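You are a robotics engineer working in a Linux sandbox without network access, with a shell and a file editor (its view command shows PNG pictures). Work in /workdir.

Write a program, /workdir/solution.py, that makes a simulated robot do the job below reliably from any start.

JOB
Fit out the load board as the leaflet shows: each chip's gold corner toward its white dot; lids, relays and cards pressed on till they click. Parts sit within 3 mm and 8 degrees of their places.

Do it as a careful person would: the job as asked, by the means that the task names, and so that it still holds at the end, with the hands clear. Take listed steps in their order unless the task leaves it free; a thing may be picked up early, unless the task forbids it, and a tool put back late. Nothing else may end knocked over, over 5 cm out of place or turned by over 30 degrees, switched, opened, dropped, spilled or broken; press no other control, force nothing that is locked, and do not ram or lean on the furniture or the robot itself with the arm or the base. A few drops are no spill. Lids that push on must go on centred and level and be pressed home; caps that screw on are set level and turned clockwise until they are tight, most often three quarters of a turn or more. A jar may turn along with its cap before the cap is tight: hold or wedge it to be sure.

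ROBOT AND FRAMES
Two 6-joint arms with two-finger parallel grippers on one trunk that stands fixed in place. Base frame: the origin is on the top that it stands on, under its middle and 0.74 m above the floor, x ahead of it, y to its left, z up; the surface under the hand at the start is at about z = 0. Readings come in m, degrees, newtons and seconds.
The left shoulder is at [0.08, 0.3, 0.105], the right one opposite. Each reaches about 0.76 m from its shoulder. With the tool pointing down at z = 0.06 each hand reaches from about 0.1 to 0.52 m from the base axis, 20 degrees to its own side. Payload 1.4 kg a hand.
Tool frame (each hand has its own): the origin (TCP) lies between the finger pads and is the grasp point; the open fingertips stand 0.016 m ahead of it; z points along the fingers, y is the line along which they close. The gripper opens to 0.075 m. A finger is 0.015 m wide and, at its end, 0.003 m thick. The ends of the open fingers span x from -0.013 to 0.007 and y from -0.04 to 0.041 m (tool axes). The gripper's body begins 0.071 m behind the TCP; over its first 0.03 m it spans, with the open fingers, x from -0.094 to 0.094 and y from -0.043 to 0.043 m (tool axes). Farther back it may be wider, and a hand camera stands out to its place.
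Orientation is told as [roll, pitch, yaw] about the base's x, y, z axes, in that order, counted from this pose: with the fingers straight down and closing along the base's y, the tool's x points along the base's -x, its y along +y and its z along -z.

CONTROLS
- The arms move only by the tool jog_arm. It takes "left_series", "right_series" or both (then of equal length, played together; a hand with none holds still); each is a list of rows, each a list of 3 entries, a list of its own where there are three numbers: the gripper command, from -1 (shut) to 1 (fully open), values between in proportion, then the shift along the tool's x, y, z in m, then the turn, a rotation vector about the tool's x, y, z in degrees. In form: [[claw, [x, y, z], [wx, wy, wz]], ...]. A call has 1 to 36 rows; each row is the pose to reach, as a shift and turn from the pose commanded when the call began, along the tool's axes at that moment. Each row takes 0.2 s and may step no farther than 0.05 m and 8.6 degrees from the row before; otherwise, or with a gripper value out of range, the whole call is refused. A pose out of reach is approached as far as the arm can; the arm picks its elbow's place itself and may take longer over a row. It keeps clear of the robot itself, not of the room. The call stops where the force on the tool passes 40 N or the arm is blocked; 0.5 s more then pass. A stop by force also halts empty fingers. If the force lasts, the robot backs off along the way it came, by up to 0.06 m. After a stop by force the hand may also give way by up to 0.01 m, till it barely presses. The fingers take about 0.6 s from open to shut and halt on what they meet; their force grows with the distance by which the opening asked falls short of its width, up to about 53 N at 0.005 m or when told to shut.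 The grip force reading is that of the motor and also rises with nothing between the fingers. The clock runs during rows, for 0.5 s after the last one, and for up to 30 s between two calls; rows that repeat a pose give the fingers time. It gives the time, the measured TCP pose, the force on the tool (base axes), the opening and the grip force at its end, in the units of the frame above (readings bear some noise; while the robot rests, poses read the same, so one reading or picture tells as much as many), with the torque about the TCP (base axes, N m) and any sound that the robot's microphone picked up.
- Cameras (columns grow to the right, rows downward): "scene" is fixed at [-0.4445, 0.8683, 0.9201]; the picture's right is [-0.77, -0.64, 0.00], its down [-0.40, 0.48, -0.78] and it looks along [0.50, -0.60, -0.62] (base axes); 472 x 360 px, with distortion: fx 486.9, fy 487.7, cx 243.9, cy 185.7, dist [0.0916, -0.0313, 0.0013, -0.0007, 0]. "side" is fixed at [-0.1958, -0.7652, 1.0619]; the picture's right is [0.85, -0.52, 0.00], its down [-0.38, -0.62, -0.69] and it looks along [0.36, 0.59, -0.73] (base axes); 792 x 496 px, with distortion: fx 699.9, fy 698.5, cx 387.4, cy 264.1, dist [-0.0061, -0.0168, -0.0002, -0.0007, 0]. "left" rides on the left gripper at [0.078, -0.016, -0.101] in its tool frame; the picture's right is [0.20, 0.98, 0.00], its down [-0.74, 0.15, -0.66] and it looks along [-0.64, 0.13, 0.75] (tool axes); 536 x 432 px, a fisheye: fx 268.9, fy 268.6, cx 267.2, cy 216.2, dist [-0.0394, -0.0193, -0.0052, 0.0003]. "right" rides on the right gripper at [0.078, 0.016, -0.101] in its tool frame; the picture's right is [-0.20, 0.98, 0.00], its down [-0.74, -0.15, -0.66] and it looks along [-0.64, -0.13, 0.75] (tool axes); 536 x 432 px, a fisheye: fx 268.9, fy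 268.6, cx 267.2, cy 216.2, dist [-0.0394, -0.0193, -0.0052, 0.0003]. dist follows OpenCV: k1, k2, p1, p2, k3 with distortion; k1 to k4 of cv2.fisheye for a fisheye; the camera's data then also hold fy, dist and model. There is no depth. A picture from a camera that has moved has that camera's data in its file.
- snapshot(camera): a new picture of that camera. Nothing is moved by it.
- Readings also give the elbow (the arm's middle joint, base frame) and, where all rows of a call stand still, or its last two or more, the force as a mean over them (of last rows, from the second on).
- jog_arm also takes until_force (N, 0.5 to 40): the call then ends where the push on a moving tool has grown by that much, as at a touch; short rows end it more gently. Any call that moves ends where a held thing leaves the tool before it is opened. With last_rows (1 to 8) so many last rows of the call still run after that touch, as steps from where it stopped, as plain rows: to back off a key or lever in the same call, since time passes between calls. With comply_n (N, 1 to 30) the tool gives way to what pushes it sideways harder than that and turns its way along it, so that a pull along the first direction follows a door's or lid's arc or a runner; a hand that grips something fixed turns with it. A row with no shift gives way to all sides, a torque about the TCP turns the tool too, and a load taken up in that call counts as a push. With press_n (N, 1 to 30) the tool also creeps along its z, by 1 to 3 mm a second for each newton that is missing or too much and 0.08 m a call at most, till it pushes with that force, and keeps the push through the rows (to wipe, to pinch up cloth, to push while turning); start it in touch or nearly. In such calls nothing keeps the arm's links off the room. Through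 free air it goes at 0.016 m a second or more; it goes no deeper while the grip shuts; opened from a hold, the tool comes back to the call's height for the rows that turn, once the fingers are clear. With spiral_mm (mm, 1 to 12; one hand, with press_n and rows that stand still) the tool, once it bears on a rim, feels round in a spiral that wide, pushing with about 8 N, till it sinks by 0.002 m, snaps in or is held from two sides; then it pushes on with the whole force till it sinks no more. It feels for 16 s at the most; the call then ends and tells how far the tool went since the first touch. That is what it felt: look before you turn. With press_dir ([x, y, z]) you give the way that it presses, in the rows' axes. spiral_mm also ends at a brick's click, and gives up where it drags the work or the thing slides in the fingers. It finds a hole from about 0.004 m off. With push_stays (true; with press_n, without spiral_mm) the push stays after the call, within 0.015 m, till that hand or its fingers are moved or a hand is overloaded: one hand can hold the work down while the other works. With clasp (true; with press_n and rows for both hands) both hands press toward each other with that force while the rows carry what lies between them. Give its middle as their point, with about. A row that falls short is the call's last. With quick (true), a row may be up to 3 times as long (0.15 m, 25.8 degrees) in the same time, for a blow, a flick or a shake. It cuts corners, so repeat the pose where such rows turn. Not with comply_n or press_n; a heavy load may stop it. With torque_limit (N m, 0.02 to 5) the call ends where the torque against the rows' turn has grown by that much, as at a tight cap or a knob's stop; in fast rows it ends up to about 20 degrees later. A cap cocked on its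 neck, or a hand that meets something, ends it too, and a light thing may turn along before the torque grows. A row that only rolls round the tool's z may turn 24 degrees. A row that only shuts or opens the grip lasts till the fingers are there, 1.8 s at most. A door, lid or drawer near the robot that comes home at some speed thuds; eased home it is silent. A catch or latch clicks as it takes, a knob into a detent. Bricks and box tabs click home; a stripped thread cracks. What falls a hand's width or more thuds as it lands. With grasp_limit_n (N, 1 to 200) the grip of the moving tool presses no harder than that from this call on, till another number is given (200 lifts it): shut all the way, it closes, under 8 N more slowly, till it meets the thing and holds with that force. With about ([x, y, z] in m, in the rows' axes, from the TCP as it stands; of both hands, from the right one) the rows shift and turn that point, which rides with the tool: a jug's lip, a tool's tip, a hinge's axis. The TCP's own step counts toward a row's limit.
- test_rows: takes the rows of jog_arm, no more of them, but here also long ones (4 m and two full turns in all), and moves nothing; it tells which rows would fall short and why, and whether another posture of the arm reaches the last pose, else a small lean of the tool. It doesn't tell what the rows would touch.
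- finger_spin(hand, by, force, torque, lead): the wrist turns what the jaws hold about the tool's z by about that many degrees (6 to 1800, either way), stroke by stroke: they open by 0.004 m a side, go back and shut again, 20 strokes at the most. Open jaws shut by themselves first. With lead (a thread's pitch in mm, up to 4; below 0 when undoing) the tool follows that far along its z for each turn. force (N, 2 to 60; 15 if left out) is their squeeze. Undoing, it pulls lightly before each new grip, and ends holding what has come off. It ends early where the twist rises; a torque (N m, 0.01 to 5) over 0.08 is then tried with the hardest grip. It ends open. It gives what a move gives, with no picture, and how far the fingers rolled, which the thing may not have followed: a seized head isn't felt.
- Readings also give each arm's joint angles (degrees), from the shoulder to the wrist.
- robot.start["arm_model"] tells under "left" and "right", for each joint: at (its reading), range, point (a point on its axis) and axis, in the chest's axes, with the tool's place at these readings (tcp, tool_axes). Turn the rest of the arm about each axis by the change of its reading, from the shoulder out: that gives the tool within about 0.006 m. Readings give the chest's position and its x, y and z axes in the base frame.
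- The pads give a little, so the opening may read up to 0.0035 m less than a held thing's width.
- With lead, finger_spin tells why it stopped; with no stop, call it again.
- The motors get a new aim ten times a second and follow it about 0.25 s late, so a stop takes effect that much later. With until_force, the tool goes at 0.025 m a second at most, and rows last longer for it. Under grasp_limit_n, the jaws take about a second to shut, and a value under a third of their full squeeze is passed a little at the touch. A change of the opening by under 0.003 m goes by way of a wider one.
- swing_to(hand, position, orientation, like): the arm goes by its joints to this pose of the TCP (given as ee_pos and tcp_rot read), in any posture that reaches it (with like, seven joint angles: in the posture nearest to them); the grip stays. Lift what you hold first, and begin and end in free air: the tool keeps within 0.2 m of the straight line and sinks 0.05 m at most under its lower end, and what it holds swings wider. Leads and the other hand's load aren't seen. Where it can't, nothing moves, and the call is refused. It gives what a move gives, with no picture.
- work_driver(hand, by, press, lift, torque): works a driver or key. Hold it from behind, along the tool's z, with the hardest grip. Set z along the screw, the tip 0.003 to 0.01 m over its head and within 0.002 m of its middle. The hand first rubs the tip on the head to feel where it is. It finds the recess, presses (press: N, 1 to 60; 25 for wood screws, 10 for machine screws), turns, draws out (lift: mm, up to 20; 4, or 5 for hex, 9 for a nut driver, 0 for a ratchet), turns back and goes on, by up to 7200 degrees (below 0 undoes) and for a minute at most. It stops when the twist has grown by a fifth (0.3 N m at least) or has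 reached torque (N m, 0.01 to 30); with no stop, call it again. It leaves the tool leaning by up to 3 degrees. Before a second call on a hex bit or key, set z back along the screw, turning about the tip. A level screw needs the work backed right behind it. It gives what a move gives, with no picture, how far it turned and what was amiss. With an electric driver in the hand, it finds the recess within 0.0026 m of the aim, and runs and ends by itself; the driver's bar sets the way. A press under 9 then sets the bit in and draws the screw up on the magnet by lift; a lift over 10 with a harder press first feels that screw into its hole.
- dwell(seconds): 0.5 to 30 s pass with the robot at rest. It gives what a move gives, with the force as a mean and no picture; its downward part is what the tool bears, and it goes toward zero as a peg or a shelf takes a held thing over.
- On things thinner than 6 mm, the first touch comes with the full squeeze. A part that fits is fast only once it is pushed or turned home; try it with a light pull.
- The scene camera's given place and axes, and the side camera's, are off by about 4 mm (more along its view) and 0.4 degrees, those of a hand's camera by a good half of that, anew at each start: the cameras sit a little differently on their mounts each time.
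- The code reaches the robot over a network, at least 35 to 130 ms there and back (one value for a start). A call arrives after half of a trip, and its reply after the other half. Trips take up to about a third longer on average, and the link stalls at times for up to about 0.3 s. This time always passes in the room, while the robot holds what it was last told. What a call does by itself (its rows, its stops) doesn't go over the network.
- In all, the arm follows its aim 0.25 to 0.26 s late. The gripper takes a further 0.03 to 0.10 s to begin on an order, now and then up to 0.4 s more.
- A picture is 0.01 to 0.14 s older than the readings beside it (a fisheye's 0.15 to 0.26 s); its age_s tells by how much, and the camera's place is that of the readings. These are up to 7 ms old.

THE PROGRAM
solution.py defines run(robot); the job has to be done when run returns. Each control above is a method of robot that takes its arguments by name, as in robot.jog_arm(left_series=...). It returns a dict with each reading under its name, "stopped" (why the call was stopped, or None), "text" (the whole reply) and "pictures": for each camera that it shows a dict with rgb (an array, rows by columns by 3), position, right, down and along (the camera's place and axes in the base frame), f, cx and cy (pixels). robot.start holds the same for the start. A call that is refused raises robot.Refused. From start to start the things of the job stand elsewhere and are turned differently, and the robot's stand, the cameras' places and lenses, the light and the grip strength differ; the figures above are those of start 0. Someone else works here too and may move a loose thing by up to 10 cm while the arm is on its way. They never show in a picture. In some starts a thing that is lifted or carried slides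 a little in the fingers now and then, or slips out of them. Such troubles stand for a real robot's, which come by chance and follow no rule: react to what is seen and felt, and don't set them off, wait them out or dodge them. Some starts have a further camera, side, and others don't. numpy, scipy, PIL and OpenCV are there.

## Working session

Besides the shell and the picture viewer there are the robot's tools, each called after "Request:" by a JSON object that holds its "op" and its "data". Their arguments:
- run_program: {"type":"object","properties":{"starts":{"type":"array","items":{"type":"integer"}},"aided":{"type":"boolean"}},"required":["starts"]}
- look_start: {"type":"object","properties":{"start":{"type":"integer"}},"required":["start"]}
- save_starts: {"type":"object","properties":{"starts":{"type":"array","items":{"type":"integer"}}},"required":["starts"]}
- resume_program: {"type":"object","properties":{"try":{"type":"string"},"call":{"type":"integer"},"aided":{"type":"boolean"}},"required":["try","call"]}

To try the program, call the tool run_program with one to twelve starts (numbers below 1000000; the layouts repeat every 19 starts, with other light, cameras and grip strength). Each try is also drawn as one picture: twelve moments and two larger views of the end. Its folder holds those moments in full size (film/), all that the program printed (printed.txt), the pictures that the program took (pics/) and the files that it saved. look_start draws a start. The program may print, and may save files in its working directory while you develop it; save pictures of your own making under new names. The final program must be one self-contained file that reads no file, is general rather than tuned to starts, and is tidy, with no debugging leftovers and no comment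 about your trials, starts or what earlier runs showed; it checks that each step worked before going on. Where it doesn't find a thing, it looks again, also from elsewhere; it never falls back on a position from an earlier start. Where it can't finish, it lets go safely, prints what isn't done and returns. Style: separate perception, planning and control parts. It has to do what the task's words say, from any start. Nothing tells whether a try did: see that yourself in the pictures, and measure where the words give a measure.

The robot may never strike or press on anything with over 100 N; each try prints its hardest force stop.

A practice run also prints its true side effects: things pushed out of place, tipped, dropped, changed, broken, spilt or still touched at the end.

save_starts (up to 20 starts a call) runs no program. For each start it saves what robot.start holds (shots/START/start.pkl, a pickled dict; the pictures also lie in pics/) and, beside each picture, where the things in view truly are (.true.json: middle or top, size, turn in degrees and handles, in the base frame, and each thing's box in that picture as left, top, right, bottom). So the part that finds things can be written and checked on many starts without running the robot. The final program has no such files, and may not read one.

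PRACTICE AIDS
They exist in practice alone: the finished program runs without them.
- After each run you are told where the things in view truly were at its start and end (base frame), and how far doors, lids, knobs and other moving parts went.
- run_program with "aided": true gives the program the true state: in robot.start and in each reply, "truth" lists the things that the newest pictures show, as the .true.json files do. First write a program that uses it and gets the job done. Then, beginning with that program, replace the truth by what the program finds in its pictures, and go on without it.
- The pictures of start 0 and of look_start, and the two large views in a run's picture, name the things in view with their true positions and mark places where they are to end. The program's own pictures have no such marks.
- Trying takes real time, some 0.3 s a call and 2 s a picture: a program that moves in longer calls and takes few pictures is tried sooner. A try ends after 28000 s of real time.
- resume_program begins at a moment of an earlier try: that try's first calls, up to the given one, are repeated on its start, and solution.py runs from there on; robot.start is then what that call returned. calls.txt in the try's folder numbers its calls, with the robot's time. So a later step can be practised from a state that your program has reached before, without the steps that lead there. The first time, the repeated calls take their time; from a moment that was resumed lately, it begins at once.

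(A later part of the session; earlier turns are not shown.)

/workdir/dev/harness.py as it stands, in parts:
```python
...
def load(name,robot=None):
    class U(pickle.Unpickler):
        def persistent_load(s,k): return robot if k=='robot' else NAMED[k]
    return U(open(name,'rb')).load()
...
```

View /tmp/m2.png

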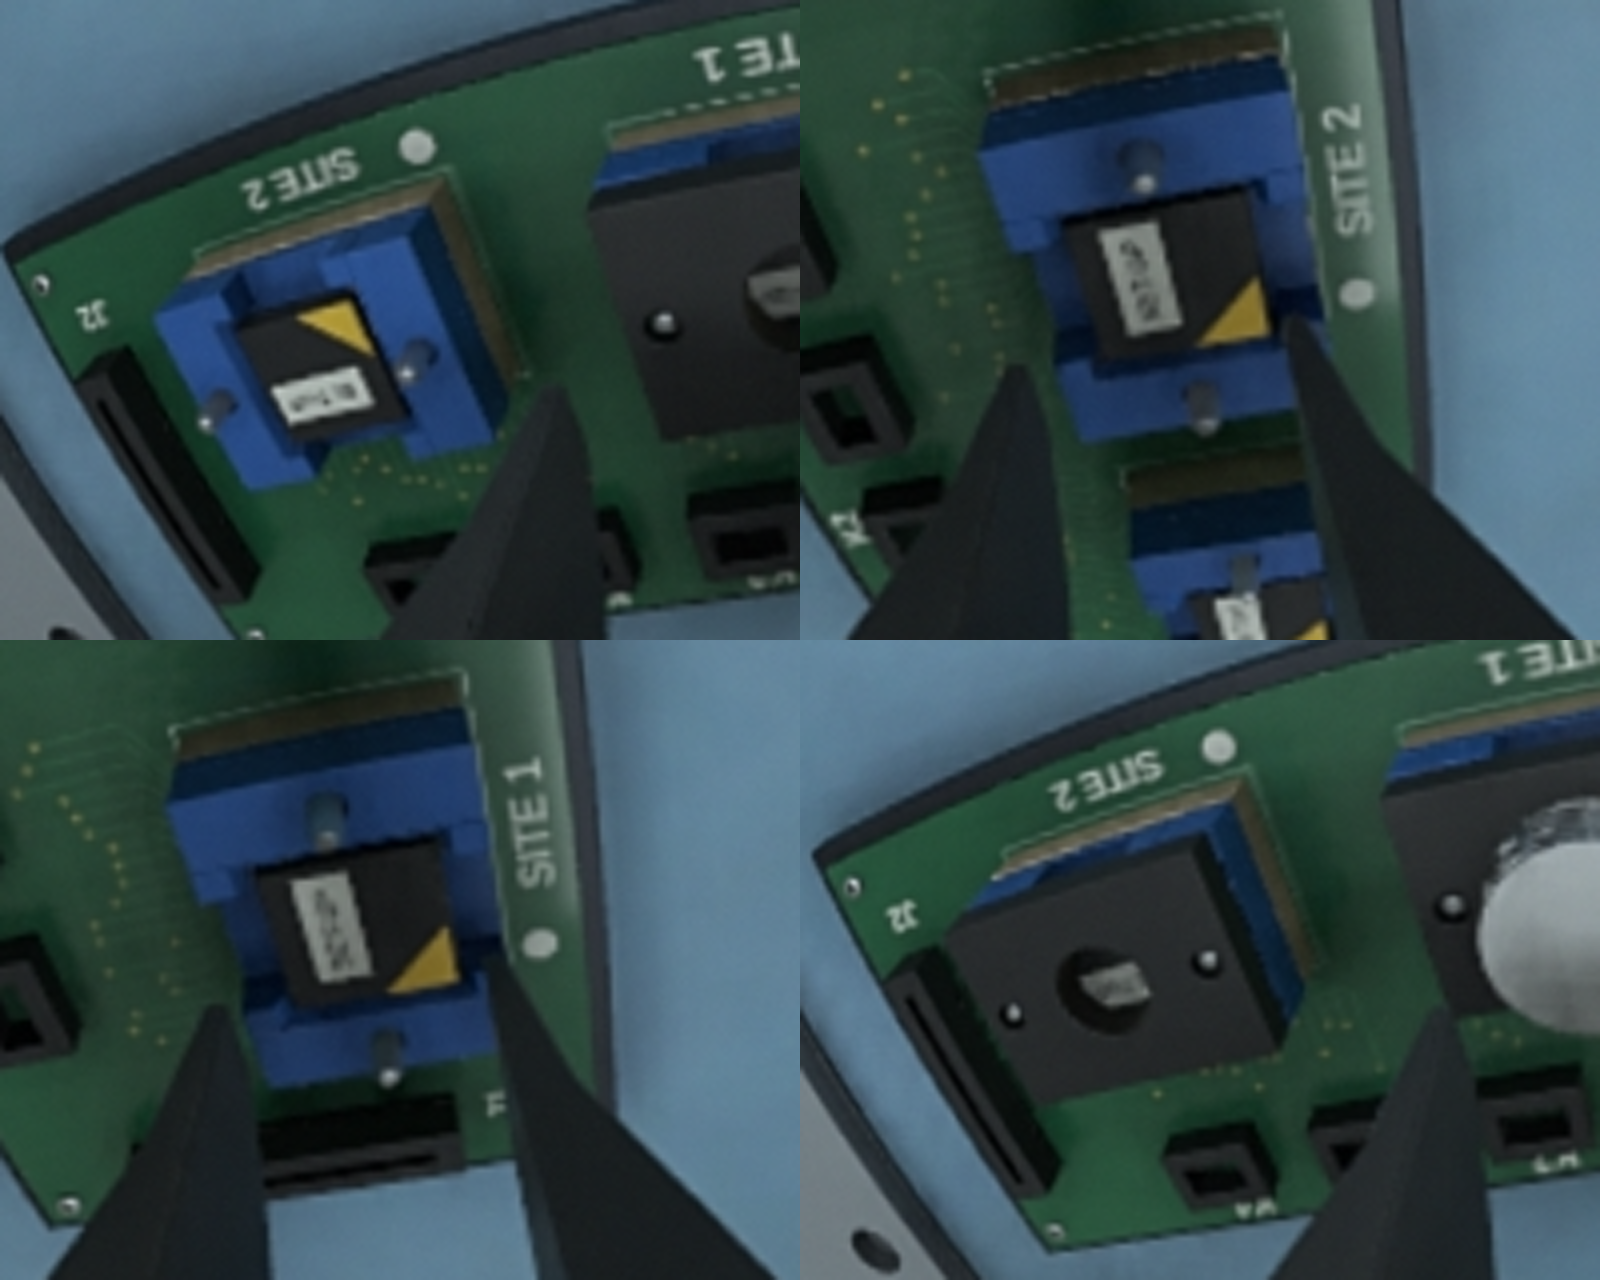

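Request:
{"op": "run_program", "data": {"starts": [1901,1902,1903,1906,1907,1909,1912,1916,1918,1931]}}

```text
start 1901: the program ran to its end; ended at 796 s after 479 calls; force stops 0; side effects: none; picture: runs/041_start1901/film.png
truly, at the start (base frame, m): contact block middle [0.285, 0.311, 0.009], turned 99.0 degrees; chip nest middle [0.142, 0.125, 0.007], turned -151.0 degrees; set-up chip middle [0.297, -0.258, 0.025], turned -90.0 degrees; heat sink middle [0.392, -0.121, 0.014], turned -3.0 degrees; contact block middle [0.187, 0.321, 0.009], turned 45.0 degrees; chip nest middle [0.39, 0.371, 0.007], turned 82.0 degrees; set-up chip middle [0.297, -0.306, 0.025], turned 0.0 degrees; heat sink middle [0.161, -0.345, 0.014], turned 141.0 degrees; socket lid middle [0.412, 0.022, 0.005], turned -71.0 degrees; socket lid middle [0.305, 0.207, 0.005], turned 162.0 degrees; orange relay middle [0.538, -0.315, 0.015], turned 60.0 degrees; white relay middle [0.181, -0.27, 0.015], turned -87.0 degrees; orange relay middle [0.089, -0.112, 0.015], turned -18.0 degrees; orange relay middle [0.262, -0.403, 0.015], turned 134.0 degrees; red plug-in card middle [0.352, -0.412, 0.004], turned -17.0 degrees; yellow plug-in card middle [0.149, -0.114, 0.004], turned 75.0 degrees
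truly, at the end (base frame, m): contact block middle [0.264, 0.019, 0.022], turned 90.0 degrees; chip nest middle [0.264, 0.019, 0.03], turned -90.0 degrees; set-up chip middle [0.264, 0.019, 0.033], turned -90.0 degrees; heat sink middle [0.264, -0.069, 0.049], turned -3.0 degrees; contact block middle [0.264, -0.069, 0.022], turned -90.0 degrees; chip nest middle [0.264, -0.069, 0.03], turned 90.0 degrees; set-up chip middle [0.264, -0.07, 0.033], turned -90.0 degrees; heat sink middle [0.264, 0.019, 0.049], turned 171.0 degrees; socket lid middle [0.264, -0.069, 0.041], turned -90.0 degrees; socket lid middle [0.264, 0.019, 0.041], turned 90.0 degrees; orange relay middle [0.33, -0.082, 0.029], turned 90.0 degrees; white relay middle [0.33, -0.006, 0.029], turned -90.0 degrees; orange relay middle [0.33, 0.032, 0.029], turned 90.0 degrees; orange relay middle [0.33, -0.044, 0.029], turned 90.0 degrees; red plug-in card middle [0.29, 0.083, 0.04], turned -91.0 degrees; yellow plug-in card middle [0.29, -0.133, 0.04], turned 90.0 degrees
The board is fitted out.

start 1902: the program ran to its end; ended at 729 s after 462 calls; force stops 0; side effects: none; picture: runs/041_start1902/film.png
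truly, at the start (base frame, m): contact block middle [0.376, 0.215, 0.009], turned 88.0 degrees; chip nest middle [0.286, 0.107, 0.007], turned -81.0 degrees; set-up chip middle [0.297, -0.358, 0.025], turned -90.0 degrees; heat sink middle [0.408, -0.216, 0.014], turned 46.0 degrees; contact block middle [0.112, 0.086, 0.009], turned -172.0 degrees; chip nest middle [0.09, 0.16, 0.007], turned -1.0 degrees; set-up chip middle [0.297, -0.406, 0.025], turned 0.0 degrees; heat sink middle [0.144, -0.279, 0.014], turned 103.0 degrees; socket lid middle [0.363, 0.111, 0.005], turned 107.0 degrees; socket lid middle [0.455, 0.195, 0.005], turned 34.0 degrees; orange relay middle [0.195, -0.469, 0.015], turned 56.0 degrees; white relay middle [0.427, -0.112, 0.015], turned -79.0 degrees; orange relay middle [0.085, -0.091, 0.015], turned 113.0 degrees; orange relay middle [0.175, -0.211, 0.015], turned 3.0 degrees; red plug-in card middle [0.547, -0.48, 0.004], turned 72.0 degrees; yellow plug-in card middle [0.422, -0.016, 0.004], turned 85.0 degrees
truly, at the end (base frame, m): contact block middle [0.264, -0.169, 0.022], turned 91.0 degrees; chip nest middle [0.264, -0.081, 0.03], turned -90.0 degrees; set-up chip middle [0.264, -0.082, 0.033], turned -90.0 degrees; heat sink middle [0.264, -0.081, 0.049], turned 46.0 degrees; contact block middle [0.264, -0.081, 0.022], turned 90.0 degrees; chip nest middle [0.264, -0.169, 0.03], turned -90.0 degrees; set-up chip middle [0.263, -0.169, 0.033], turned -90.0 degrees; heat sink middle [0.263, -0.169, 0.049], turned 103.0 degrees; socket lid middle [0.264, -0.169, 0.041], turned 91.0 degrees; socket lid middle [0.264, -0.081, 0.041], turned 90.0 degrees; orange relay middle [0.33, -0.144, 0.029], turned 90.0 degrees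; white relay middle [0.33, -0.106, 0.03], turned -90.0 degrees; orange relay middle [0.33, -0.182, 0.029], turned 90.0 degrees; orange relay middle [0.33, -0.068, 0.029], turned -90.0 degrees; red plug-in card middle [0.29, -0.017, 0.039], turned 91.0 degrees; yellow plug-in card middle [0.29, -0.233, 0.04], turned -90.0 degrees
The board is fitted out.

start 1903: the program ran to its end; ended at 752 s after 456 calls; force stops 0; side effects: none; picture: runs/041_start1903/film.png
truly, at the start (base frame, m): contact block middle [0.192, 0.487, 0.009], turned -69.0 degrees; chip nest middle [0.416, 0.241, 0.007], turned 147.0 degrees; set-up chip middle [0.297, -0.058, 0.025], turned -90.0 degrees; heat sink middle [0.097, -0.078, 0.014], turned 127.0 degrees; contact block middle [0.431, 0.43, 0.009], turned -41.0 degrees; chip nest middle [0.379, 0.523, 0.007], turned -56.0 degrees; set-up chip middle [0.297, -0.106, 0.025], turned 0.0 degrees; heat sink middle [0.09, 0.008, 0.014], turned 147.0 degrees; socket lid middle [0.416, 0.087, 0.005], turned -59.0 degrees; socket lid middle [0.341, 0.423, 0.005], turned -45.0 degrees; orange relay middle [0.169, 0.103, 0.015], turned -71.0 degrees; white relay middle [0.077, 0.111, 0.015], turned 155.0 degrees; orange relay middle [0.448, 0.025, 0.015], turned -13.0 degrees; orange relay middle [0.22, -0.196, 0.015], turned -171.0 degrees; red plug-in card middle [0.489, -0.104, 0.004], turned -50.0 degrees; yellow plug-in card middle [0.499, -0.235, 0.004], turned -137.0 degrees
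truly, at the end (base frame, m): contact block middle [0.264, 0.219, 0.022], turned -90.0 degrees; chip nest middle [0.264, 0.131, 0.03], turned -90.0 degrees; set-up chip middle [0.264, 0.22, 0.033], turned -90.0 degrees; heat sink middle [0.264, 0.219, 0.049], turned 127.0 degrees; contact block middle [0.264, 0.131, 0.022], turned -90.0 degrees; chip nest middle [0.264, 0.219, 0.03], turned -90.0 degrees; set-up chip middle [0.264, 0.132, 0.033], turned -90.0 degrees; heat sink middle [0.263, 0.13, 0.049], turned 147.0 degrees; socket lid middle [0.264, 0.131, 0.041], turned 90.0 degrees; socket lid middle [0.264, 0.219, 0.041], turned -90.0 degrees; orange relay middle [0.33, 0.232, 0.029], turned -90.0 degrees; white relay middle [0.33, 0.194, 0.029], turned -90.0 degrees; orange relay middle [0.33, 0.118, 0.029], turned -90.0 degrees; orange relay middle [0.33, 0.156, 0.03], turned -90.0 degrees; red plug-in card middle [0.29, 0.282, 0.039], turned -90.0 degrees; yellow plug-in card middle [0.29, 0.067, 0.039], turned -90.0 degrees
The board is fitted out.

start 1906: the program ran to its end; ended at 728 s after 440 calls; force stops 0; side effects: none; picture: runs/041_start1906/film.png
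truly, at the start (base frame, m): contact block middle [0.406, 0.23, 0.009], turned -176.0 degrees; chip nest middle [0.163, 0.339, 0.007], turned 125.0 degrees; set-up chip middle [0.297, -0.058, 0.025], turned -90.0 degrees; heat sink middle [0.114, -0.104, 0.014], turned -53.0 degrees; contact block middle [0.172, 0.499, 0.009], turned -177.0 degrees; chip nest middle [0.43, 0.317, 0.007], turned 16.0 degrees; set-up chip middle [0.297, -0.106, 0.025], turned 0.0 degrees; heat sink middle [0.179, -0.1, 0.014], turned -47.0 degrees; socket lid middle [0.261, 0.455, 0.005], turned 120.0 degrees; socket lid middle [0.257, 0.565, 0.005], turned 163.0 degrees; orange relay middle [0.274, -0.207, 0.015], turned 109.0 degrees; white relay middle [0.175, 0.206, 0.015], turned 108.0 degrees; orange relay middle [0.168, 0.133, 0.015], turned -172.0 degrees; orange relay middle [0.57, -0.004, 0.015], turned 139.0 degrees; red plug-in card middle [0.445, 0.143, 0.004], turned -93.0 degrees; yellow plug-in card middle [0.427, -0.095, 0.011], turned -176.0 degrees
truly, at the end (base frame, m): contact block middle [0.264, 0.219, 0.022], turned 90.0 degrees; chip nest middle [0.264, 0.131, 0.03], turned -90.0 degrees; set-up chip middle [0.264, 0.219, 0.033], turned -90.0 degrees; heat sink middle [0.264, 0.13, 0.049], turned -55.0 degrees; contact block middle [0.264, 0.131, 0.022], turned 90.0 degrees; chip nest middle [0.264, 0.219, 0.03], turned -90.0 degrees; set-up chip middle [0.264, 0.132, 0.033], turned -90.0 degrees; heat sink middle [0.264, 0.219, 0.049], turned -48.0 degrees; socket lid middle [0.264, 0.219, 0.041], turned 90.0 degrees; socket lid middle [0.264, 0.131, 0.041], turned 90.0 degrees; orange relay middle [0.33, 0.156, 0.03], turned 90.0 degrees; white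 relay middle [0.33, 0.194, 0.029], turned 90.0 degrees; orange relay middle [0.33, 0.232, 0.029], turned -90.0 degrees; orange relay middle [0.33, 0.118, 0.029], turned 90.0 degrees; red plug-in card middle [0.29, 0.283, 0.039], turned -90.0 degrees; yellow plug-in card middle [0.29, 0.067, 0.04], turned -90.0 degrees
The board is fitted out.

start 1907: the program ran to its end; ended at 759 s after 452 calls; force stops 0; side effects: none; picture: runs/041_start1907/film.png
truly, at the start (base frame, m): contact block middle [0.444, 0.154, 0.009], turned 101.0 degrees; chip nest middle [0.259, 0.327, 0.007], turned -64.0 degrees; set-up chip middle [0.301, -0.143, 0.025], turned -91.0 degrees; heat sink middle [0.459, -0.188, 0.014], turned -79.0 degrees; contact block middle [0.334, 0.444, 0.009], turned -28.0 degrees; chip nest middle [0.173, 0.332, 0.007], turned 100.0 degrees; set-up chip middle [0.301, -0.191, 0.025], turned -1.0 degrees; heat sink middle [0.348, -0.105, 0.018], turned 13.0 degrees; socket lid middle [0.38, 0.363, 0.005], turned 141.0 degrees; socket lid middle [0.496, 0.336, 0.005], turned -73.0 degrees; orange relay middle [0.181, -0.073, 0.015], turned -60.0 degrees; white relay middle [0.138, -0.123, 0.015], turned -116.0 degrees; orange relay middle [0.431, 0.011, 0.015], turned -96.0 degrees; orange relay middle [0.347, -0.289, 0.015], turned 119.0 degrees; red plug-in card middle [0.113, 0.006, 0.004], turned 0.0 degrees; yellow plug-in card middle [0.414, -0.057, 0.011], turned -90.0 degrees
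truly, at the end (base frame, m): contact block middle [0.264, 0.031, 0.022], turned 90.0 degrees; chip nest middle [0.264, 0.119, 0.03], turned -90.0 degrees; set-up chip middle [0.264, 0.119, 0.033], turned -90.0 degrees; heat sink middle [0.264, 0.031, 0.049], turned -50.0 degrees; contact block middle [0.264, 0.119, 0.022], turned -90.0 degrees; chip nest middle [0.264, 0.031, 0.03], turned -90.0 degrees; set-up chip middle [0.264, 0.03, 0.033], turned -90.0 degrees; heat sink middle [0.264, 0.119, 0.049], turned 44.0 degrees; socket lid middle [0.264, 0.119, 0.041], turned 90.0 degrees; socket lid middle [0.264, 0.031, 0.041], turned 90.0 degrees; orange relay middle [0.33, 0.132, 0.029], turned -90.0 degrees; white relay middle [0.33, 0.094, 0.03], turned -91.0 degrees; orange relay middle [0.33, 0.018, 0.029], turned -90.0 degrees; orange relay middle [0.33, 0.056, 0.029], turned 90.0 degrees; red plug-in card middle [0.29, 0.182, 0.039], turned -90.0 degrees; yellow plug-in card middle [0.29, -0.033, 0.039], turned 90.0 degrees
The board is fitted out.

start 1909: the program ran to its end; ended at 992 s after 599 calls; force stops 1, the hardest at 40 N; side effects: none; picture: runs/041_start1909/film.png
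truly, at the start (base frame, m): contact block middle [0.421, 0.323, 0.009], turned 132.0 degrees; chip nest middle [0.109, 0.422, 0.007], turned -93.0 degrees; set-up chip middle [0.297, -0.058, 0.025], turned -90.0 degrees; heat sink middle [0.13, 0.04, 0.014], turned 93.0 degrees; contact block middle [0.081, 0.531, 0.009], turned 59.0 degrees; chip nest middle [0.419, 0.488, 0.007], turned 156.0 degrees; set-up chip middle [0.297, -0.106, 0.025], turned 0.0 degrees; heat sink middle [0.031, -0.082, 0.014], turned 100.0 degrees; socket lid middle [0.26, 0.476, 0.005], turned 56.0 degrees; socket lid middle [0.434, 0.213, 0.005], turned -103.0 degrees; orange relay middle [0.395, 0.043, 0.015], turned 92.0 degrees; white relay middle [0.43, 0.029, 0.015], turned 67.0 degrees; orange relay middle [0.409, 0.094, 0.015], turned -136.0 degrees; orange relay middle [0.401, -0.189, 0.008], turned 156.0 degrees; red plug-in card middle [0.142, -0.053, 0.004], turned 63.0 degrees; yellow plug-in card middle [0.515, -0.077, 0.004], turned -179.0 degrees
truly, at the end (base frame, m): contact block middle [0.264, 0.131, 0.022], turned 90.0 degrees; chip nest middle [0.264, 0.131, 0.03], turned -90.0 degrees; set-up chip middle [0.264, 0.22, 0.033], turned -90.0 degrees; heat sink middle [0.264, 0.219, 0.049], turned 93.0 degrees; contact block middle [0.264, 0.219, 0.022], turned -90.0 degrees; chip nest middle [0.264, 0.219, 0.03], turned 90.0 degrees; set-up chip middle [0.264, 0.132, 0.033], turned -90.0 degrees; heat sink middle [0.264, 0.131, 0.049], turned 100.0 degrees; socket lid middle [0.264, 0.219, 0.041], turned -90.0 degrees; socket lid middle [0.264, 0.131, 0.041], turned -90.0 degrees; orange relay middle [0.33, 0.156, 0.029], turned 90.0 degrees; white relay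 middle [0.33, 0.194, 0.03], turned 89.0 degrees; orange relay middle [0.33, 0.232, 0.03], turned 90.0 degrees; orange relay middle [0.33, 0.118, 0.029], turned -90.0 degrees; red plug-in card middle [0.29, 0.283, 0.04], turned -90.0 degrees; yellow plug-in card middle [0.29, 0.067, 0.04], turned -90.0 degrees
chip nest on site 1: the chip nest is not where it was seen; trying anew
orange relay in K4: out of reach; trying anew
yellow card in J2: the yellow card is not where it was seen; trying anew
yellow card in J2: stopped in row 2 (right hand): the force on the tool passed its limit at 40 N (the readings are from after the stop); the commanded pose is now the measured one; trying anew
yellow card in J2: the yellow card is not where it was seen; trying anew
yellow card in J2: the yellow card is not where it was seen; trying anew
yellow card in J2: no clear way; trying anew
The board is fitted out.

start 1912: the program ran to its end; ended at 777 s after 468 calls; force stops 0; side effects: none; picture: runs/041_start1912/film.png
truly, at the start (base frame, m): contact block middle [0.064, 0.133, 0.009], turned 110.0 degrees; chip nest middle [0.1, 0.506, 0.007], turned -102.0 degrees; set-up chip middle [0.247, -0.008, 0.025], turned -90.0 degrees; heat sink middle [0.41, 0.032, 0.014], turned 128.0 degrees; contact block middle [0.261, 0.501, 0.009], turned 100.0 degrees; chip nest middle [0.279, 0.613, 0.007], turned 163.0 degrees; set-up chip middle [0.247, -0.056, 0.025], turned 0.0 degrees; heat sink middle [0.237, -0.144, 0.014], turned 78.0 degrees; socket lid middle [0.404, 0.284, 0.005], turned -87.0 degrees; socket lid middle [0.374, 0.425, 0.005], turned -115.0 degrees; orange relay middle [0.223, 0.387, 0.015], turned 139.0 degrees; white relay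 middle [0.346, 0.232, 0.015], turned 32.0 degrees; orange relay middle [0.287, -0.15, 0.015], turned -90.0 degrees; orange relay middle [0.513, -0.099, 0.015], turned 80.0 degrees; red plug-in card middle [0.139, 0.003, 0.004], turned 18.0 degrees; yellow plug-in card middle [0.061, -0.135, 0.004], turned -138.0 degrees
truly, at the end (base frame, m): contact block middle [0.214, 0.181, 0.022], turned 90.0 degrees; chip nest middle [0.214, 0.269, 0.03], turned 90.0 degrees; set-up chip middle [0.214, 0.27, 0.033], turned -90.0 degrees; heat sink middle [0.214, 0.269, 0.049], turned 158.0 degrees; contact block middle [0.214, 0.269, 0.022], turned 90.0 degrees; chip nest middle [0.214, 0.181, 0.03], turned 90.0 degrees; set-up chip middle [0.214, 0.182, 0.033], turned -90.0 degrees; heat sink middle [0.214, 0.18, 0.049], turned 78.0 degrees; socket lid middle [0.214, 0.269, 0.041], turned -90.0 degrees; socket lid middle [0.214, 0.181, 0.041], turned 90.0 degrees; orange relay middle [0.28, 0.282, 0.029], turned 90.0 degrees; white relay middle [0.28, 0.244, 0.029], turned 90.0 degrees; orange relay middle [0.28, 0.206, 0.029], turned -90.0 degrees; orange relay middle [0.28, 0.168, 0.029], turned 90.0 degrees; red plug-in card middle [0.24, 0.333, 0.04], turned -90.0 degrees; yellow plug-in card middle [0.24, 0.117, 0.039], turned -90.0 degrees
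The board is fitted out.

start 1916: the program ran to its end; ended at 666 s after 429 calls; force stops 0; side effects: none; picture: runs/041_start1916/film.png
truly, at the start (base frame, m): contact block middle [0.115, 0.622, 0.009], turned 81.0 degrees; chip nest middle [0.191, 0.73, 0.007], turned -20.0 degrees; set-up chip middle [0.297, 0.142, 0.025], turned -90.0 degrees; heat sink middle [0.095, 0.024, 0.014], turned 78.0 degrees; contact block middle [0.41, 0.683, 0.009], turned 168.0 degrees; chip nest middle [0.442, 0.783, 0.007], turned 171.0 degrees; set-up chip middle [0.297, 0.094, 0.025], turned 0.0 degrees; heat sink middle [0.463, 0.014, 0.014], turned -7.0 degrees; socket lid middle [0.4, 0.579, 0.005], turned 109.0 degrees; socket lid middle [0.301, 0.575, 0.005], turned -50.0 degrees; orange relay middle [0.441, 0.29, 0.015], turned -98.0 degrees; white relay middle [0.462, 0.161, 0.015], turned 157.0 degrees; orange relay middle [0.158, 0.153, 0.015], turned -105.0 degrees; orange relay middle [0.164, 0.241, 0.015], turned 131.0 degrees; red plug-in card middle [0.39, 0.078, 0.028], turned 0.0 degrees; yellow plug-in card middle [0.386, 0.469, 0.004], turned 177.0 degrees
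truly, at the end (base frame, m): contact block middle [0.264, 0.419, 0.022], turned 90.0 degrees; chip nest middle [0.264, 0.419, 0.03], turned -90.0 degrees; set-up chip middle [0.264, 0.331, 0.033], turned -90.0 degrees; heat sink middle [0.264, 0.419, 0.049], turned 79.0 degrees; contact block middle [0.264, 0.331, 0.022], turned 90.0 degrees; chip nest middle [0.264, 0.331, 0.03], turned 90.0 degrees; set-up chip middle [0.263, 0.42, 0.033], turned -90.0 degrees; heat sink middle [0.264, 0.331, 0.049], turned -4.0 degrees; socket lid middle [0.264, 0.331, 0.041], turned 90.0 degrees; socket lid middle [0.264, 0.419, 0.041], turned -90.0 degrees; orange relay middle [0.33, 0.356, 0.029], turned 90.0 degrees; white relay middle [0.33, 0.394, 0.029], turned -90.0 degrees; orange relay middle [0.33, 0.432, 0.029], turned -91.0 degrees; orange relay middle [0.33, 0.318, 0.029], turned 90.0 degrees; red plug-in card middle [0.29, 0.483, 0.04], turned 89.0 degrees; yellow plug-in card middle [0.29, 0.267, 0.039], turned -90.0 degrees
socket lid on site 2: the socket lid is not where it was seen; trying anew
The board is fitted out.

start 1918: the program ran to its end; ended at 811 s after 469 calls; force stops 0; side effects: none; picture: runs/041_start1918/film.png
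truly, at the start (base frame, m): contact block middle [0.375, 0.221, 0.009], turned -13.0 degrees; chip nest middle [0.275, 0.196, 0.007], turned -158.0 degrees; set-up chip middle [0.297, -0.258, 0.025], turned -90.0 degrees; heat sink middle [0.438, -0.062, 0.014], turned 131.0 degrees; contact block middle [0.136, 0.037, 0.009], turned 72.0 degrees; chip nest middle [0.169, 0.275, 0.007], turned 113.0 degrees; set-up chip middle [0.297, -0.306, 0.025], turned 0.0 degrees; heat sink middle [0.2, -0.388, 0.014], turned -98.0 degrees; socket lid middle [0.356, 0.326, 0.005], turned 169.0 degrees; socket lid middle [0.418, 0.137, 0.005], turned -141.0 degrees; orange relay middle [0.113, -0.088, 0.015], turned -141.0 degrees; white relay middle [0.179, -0.182, 0.015], turned 25.0 degrees; orange relay middle [0.389, -0.025, 0.015], turned 67.0 degrees; orange relay middle [0.528, -0.304, 0.015], turned -50.0 degrees; red plug-in card middle [0.49, -0.381, 0.004], turned 162.0 degrees; yellow plug-in card middle [0.282, -0.382, 0.012], turned 62.0 degrees
truly, at the end (base frame, m): contact block middle [0.264, 0.019, 0.022], turned -90.0 degrees; chip nest middle [0.264, 0.019, 0.03], turned -90.0 degrees; set-up chip middle [0.264, 0.019, 0.033], turned -90.0 degrees; heat sink middle [0.264, -0.069, 0.049], turned 130.0 degrees; contact block middle [0.264, -0.069, 0.022], turned 90.0 degrees; chip nest middle [0.264, -0.069, 0.03], turned 90.0 degrees; set-up chip middle [0.264, -0.069, 0.033], turned -90.0 degrees; heat sink middle [0.264, 0.019, 0.049], turned -99.0 degrees; socket lid middle [0.264, 0.019, 0.041], turned 90.0 degrees; socket lid middle [0.264, -0.069, 0.041], turned 90.0 degrees; orange relay middle [0.33, 0.032, 0.03], turned 90.0 degrees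; white relay middle [0.33, -0.006, 0.029], turned -90.0 degrees; orange relay middle [0.33, -0.044, 0.029], turned 90.0 degrees; orange relay middle [0.33, -0.082, 0.029], turned 90.0 degrees; red plug-in card middle [0.29, 0.083, 0.039], turned -90.0 degrees; yellow plug-in card middle [0.29, -0.133, 0.04], turned 90.0 degrees
chip nest on site 1: the chip nest is not where it was seen; trying anew
The board is fitted out.

start 1931: the program ran to its end; ended at 869 s after 498 calls; force stops 0; side effects: none; picture: runs/041_start1931/film.png
truly, at the start (base frame, m): contact block middle [0.064, 0.133, 0.009], turned 110.0 degrees; chip nest middle [0.1, 0.506, 0.007], turned -102.0 degrees; set-up chip middle [0.247, -0.008, 0.025], turned -90.0 degrees; heat sink middle [0.41, 0.032, 0.014], turned 128.0 degrees; contact block middle [0.261, 0.501, 0.009], turned 100.0 degrees; chip nest middle [0.279, 0.613, 0.007], turned 163.0 degrees; set-up chip middle [0.247, -0.056, 0.025], turned 0.0 degrees; heat sink middle [0.237, -0.144, 0.014], turned 78.0 degrees; socket lid middle [0.404, 0.284, 0.005], turned -87.0 degrees; socket lid middle [0.374, 0.425, 0.005], turned -115.0 degrees; orange relay middle [0.223, 0.387, 0.015], turned 139.0 degrees; white relay middle [0.346, 0.232, 0.015], turned 32.0 degrees; orange relay middle [0.287, -0.15, 0.015], turned -90.0 degrees; orange relay middle [0.513, -0.099, 0.015], turned 80.0 degrees; red plug-in card middle [0.139, 0.003, 0.004], turned 18.0 degrees; yellow plug-in card middle [0.061, -0.135, 0.004], turned -138.0 degrees
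truly, at the end (base frame, m): contact block middle [0.214, 0.181, 0.022], turned 90.0 degrees; chip nest middle [0.214, 0.269, 0.03], turned -90.0 degrees; set-up chip middle [0.213, 0.269, 0.033], turned -90.0 degrees; heat sink middle [0.214, 0.269, 0.049], turned 158.0 degrees; contact block middle [0.214, 0.269, 0.022], turned 90.0 degrees; chip nest middle [0.214, 0.181, 0.03], turned 90.0 degrees; set-up chip middle [0.213, 0.182, 0.033], turned -90.0 degrees; heat sink middle [0.214, 0.181, 0.049], turned 78.0 degrees; socket lid middle [0.214, 0.181, 0.041], turned 90.0 degrees; socket lid middle [0.214, 0.269, 0.041], turned 90.0 degrees; orange relay middle [0.28, 0.282, 0.029], turned 90.0 degrees; white relay middle [0.28, 0.244, 0.029], turned 90.0 degrees; orange relay middle [0.28, 0.206, 0.03], turned -90.0 degrees; orange relay middle [0.28, 0.168, 0.03], turned 90.0 degrees; red plug-in card middle [0.24, 0.333, 0.039], turned -90.0 degrees; yellow plug-in card middle [0.24, 0.117, 0.039], turned -90.0 degrees
contact block on site 2: the contact block is not where it was seen; trying anew
The board is fitted out.
```

```bash
cd /workdir; d=runs/041_start1909; ls $d/film; tail -125 $d/calls.txt | tr '\n' ';'; echo; python - <<'E'
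import glob,cv2,numpy as np,os,json
fs=sorted(glob.glob('runs/041_start1909/pics/*.png'))[-35:]
ims=[]
for f in fs:
    j=json.load(open(f[:-4]+'.json')); print(os.path.basename(f),j['position'],j['along'])
    im=cv2.resize(cv2.imread(f),(268,216)); cv2.putText(im,os.path.basename(f)[:-4],(3,14),0,.5,(0,255,255),1); ims.append(im)
while len(ims)%7: ims.append(ims[0]*0)
cv2.imwrite('/tmp/m.png',np.vstack([np.hstack(ims[i:i+7]) for i in range(0,len(ims),7)]))
E
```

```text
00_0s.png
01_39s.png
02_67s.png
03_133s.png
04_169s.png
05_237s.png
06_298s.png
07_408s.png
08_513s.png
09_719s.png
10_850s.png
11_992s.png
475 776.0 s jog_arm;476 776.9 s jog_arm;477 777.9 s jog_arm;478 778.9 s jog_arm;479 779.8 s jog_arm;480 781.2 s jog_arm;481 784.2 s jog_arm;482 787.0 s jog_arm;483 787.0 s snapshot;484 788.7 s jog_arm;485 789.7 s jog_arm;486 790.6 s jog_arm;487 790.7 s snapshot;488 797.8 s jog_arm;489 800.6 s jog_arm;490 800.6 s snapshot;491 802.3 s jog_arm;492 803.2 s jog_arm;493 804.2 s jog_arm;494 805.6 s jog_arm;495 806.6 s jog_arm;496 807.5 s jog_arm;497 808.3 s swing_to;498 809.3 s jog_arm;499 810.9 s jog_arm;500 815.1 s jog_arm;501 816.9 s jog_arm;502 817.0 s snapshot;503 821.5 s jog_arm;504 822.5 s jog_arm;505 822.5 s snapshot;506 824.1 s jog_arm;507 825.1 s jog_arm;508 826.1 s jog_arm;509 827.5 s jog_arm;510 828.6 s jog_arm;511 829.6 s jog_arm;512 830.6 s jog_arm;513 831.6 s jog_arm;514 832.5 s jog_arm;515 833.9 s jog_arm;516 836.7 s jog_arm;517 838.5 s jog_arm;518 838.6 s snapshot;519 840.3 s jog_arm;520 841.3 s jog_arm;521 842.3 s jog_arm;522 842.4 s snapshot;523 849.5 s jog_arm;524 851.3 s jog_arm;525 851.4 s snapshot;526 853.2 s jog_arm;527 854.5 s jog_arm;528 855.5 s jog_arm;529 856.5 s jog_arm;530 857.5 s jog_arm;531 858.4 s jog_arm;532 859.8 s jog_arm;533 862.6 s jog_arm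;534 864.4 s jog_arm;535 864.5 s snapshot;536 866.0 s jog_arm;537 867.0 s jog_arm;538 868.0 s jog_arm;539 868.0 s snapshot;540 873.2 s jog_arm;541 874.2 s jog_arm;542 875.2 s jog_arm;543 876.1 s jog_arm;544 878.4 s jog_arm;545 880.0 s jog_arm;546 880.0 s snapshot;547 882.3 s jog_arm;548 883.3 s jog_arm;549 884.2 s jog_arm;550 885.4 s jog_arm;551 886.6 s jog_arm;552 893.1 s jog_arm;553 893.1 s snapshot;554 894.2 s jog_arm;555 895.7 s jog_arm;556 896.7 s jog_arm;557 897.7 s jog_arm;558 899.1 s jog_arm;559 900.5 s jog_arm;560 908.6 s jog_arm;561 910.8 s jog_arm;562 917.4 s jog_arm;563 917.6 s snapshot;564 920.0 s jog_arm;565 921.0 s jog_arm;566 922.0 s jog_arm;567 923.0 s jog_arm;568 923.9 s jog_arm;569 925.1 s jog_arm;570 926.3 s jog_arm;571 934.3 s jog_arm;572 935.2 s jog_arm;573 935.3 s snapshot;574 936.8 s jog_arm;575 937.8 s jog_arm;576 941.4 s jog_arm;577 942.3 s jog_arm;578 943.3 s jog_arm;579 944.7 s jog_arm;580 944.8 s snapshot;581 953.2 s jog_arm;582 953.2 s snapshot;583 954.5 s jog_arm;584 955.6 s jog_arm;585 956.8 s jog_arm;586 956.9 s snapshot;587 958.5 s jog_arm;588 959.7 s jog_arm;589 960.6 s jog_arm;590 978.0 s jog_arm;591 978.8 s swing_to;592 980.0 s jog_arm;593 981.2 s jog_arm;594 982.3 s jog_arm;595 983.3 s jog_arm;596 984.3 s jog_arm;597 985.7 s jog_arm;598 985.7 s snapshot;599 992.1 s jog_arm;
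405_left.png [0.32, 0.2506, 0.1583] [0.0839, -0.7663, -0.637]
410_right.png [0.3492, -0.2621, 0.1672] [0.3817, 0.5459, -0.7459]
417_right.png [0.0987, -0.1189, 0.1375] [0.6128, -0.1325, -0.779]
427_right.png [0.15, -0.1594, 0.1881] [-0.0858, 0.132, -0.9875]
438_left.png [0.1592, -0.1314, 0.1946] [-0.095, -0.1026, -0.9902]
447_left.png [0.1502, 0.34, 0.0444] [0.9947, 0.0998, 0.0255]
456_left.png [0.2184, 0.34, 0.1835] [0.6303, 0.1015, -0.7697]
462_left.png [0.2549, 0.1078, 0.1711] [0.6164, 0.0903, -0.7822]
466_left.png [0.2567, 0.1056, 0.1601] [0.6071, 0.1011, -0.7882]
477_left.png [0.2545, 0.1069, 0.1806] [0.6058, 0.101, -0.7892]
480_left.png [0.2095, 0.0976, 0.1115] [-0.3549, -0.8769, -0.3242]
485_left.png [0.2827, 0.3308, 0.2171] [0.0758, -0.2528, -0.9645]
493_left.png [0.2793, 0.3844, 0.1822] [0.0921, -0.7119, -0.6962]
495_left.png [0.3037, 0.2096, 0.199] [-0.1371, 0.5976, -0.79]
498_left.png [0.3047, 0.2096, 0.1874] [-0.132, 0.6027, -0.7869]
512_left.png [0.3056, 0.2092, 0.209] [-0.1296, 0.6136, -0.7789]
517_right.png [0.4558, 0.0043, 0.1523] [0.3343, -0.69, -0.642]
530_right.png [0.3345, -0.101, 0.1619] [0.7189, -0.1243, -0.6839]
534_right.png [0.336, -0.1007, 0.1759] [0.7251, -0.1198, -0.6782]
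538_right.png [0.4614, 0.0013, 0.1497] [0.3303, -0.6958, -0.6378]
550_right.png [0.4238, -0.0348, 0.1505] [0.642, -0.4286, -0.6357]
553_right.png [0.4319, -0.0377, 0.1505] [0.6434, -0.4268, -0.6357]
566_right.png [0.3487, -0.1051, 0.1635] [0.711, -0.1321, -0.6906]
570_right.png [0.3483, -0.1059, 0.1698] [0.7086, -0.1329, -0.693]
574_right.png [0.4256, -0.0401, 0.1464] [0.6147, -0.5127, -0.5994]
584_right.png [0.3443, -0.1216, 0.1624] [0.7121, -0.114, -0.6929]
588_right.png [0.3447, -0.1221, 0.174] [0.7114, -0.1139, -0.6935]
595_right.png [0.3621, -0.0912, 0.118] [0.9192, -0.1011, -0.3807]
602_right.png [0.1374, 0.0113, 0.0859] [0.1209, 0.9322, -0.341]
613_left.png [0.1462, 0.1976, 0.1809] [0.073, -0.5474, -0.8337]
623_left.png [0.3019, 0.198, 0.108] [-0.1273, 0.9681, -0.2157]
631_left.png [0.3055, 0.2386, 0.1843] [-0.1405, 0.5787, -0.8034]
633_left.png [0.2811, 0.137, 0.1963] [0.0809, -0.6081, -0.7897]
637_left.png [0.2822, 0.14, 0.1866] [0.0774, -0.6115, -0.7874]
649_left.png [0.2823, 0.1424, 0.2094] [0.0779, -0.6145, -0.7851]
```

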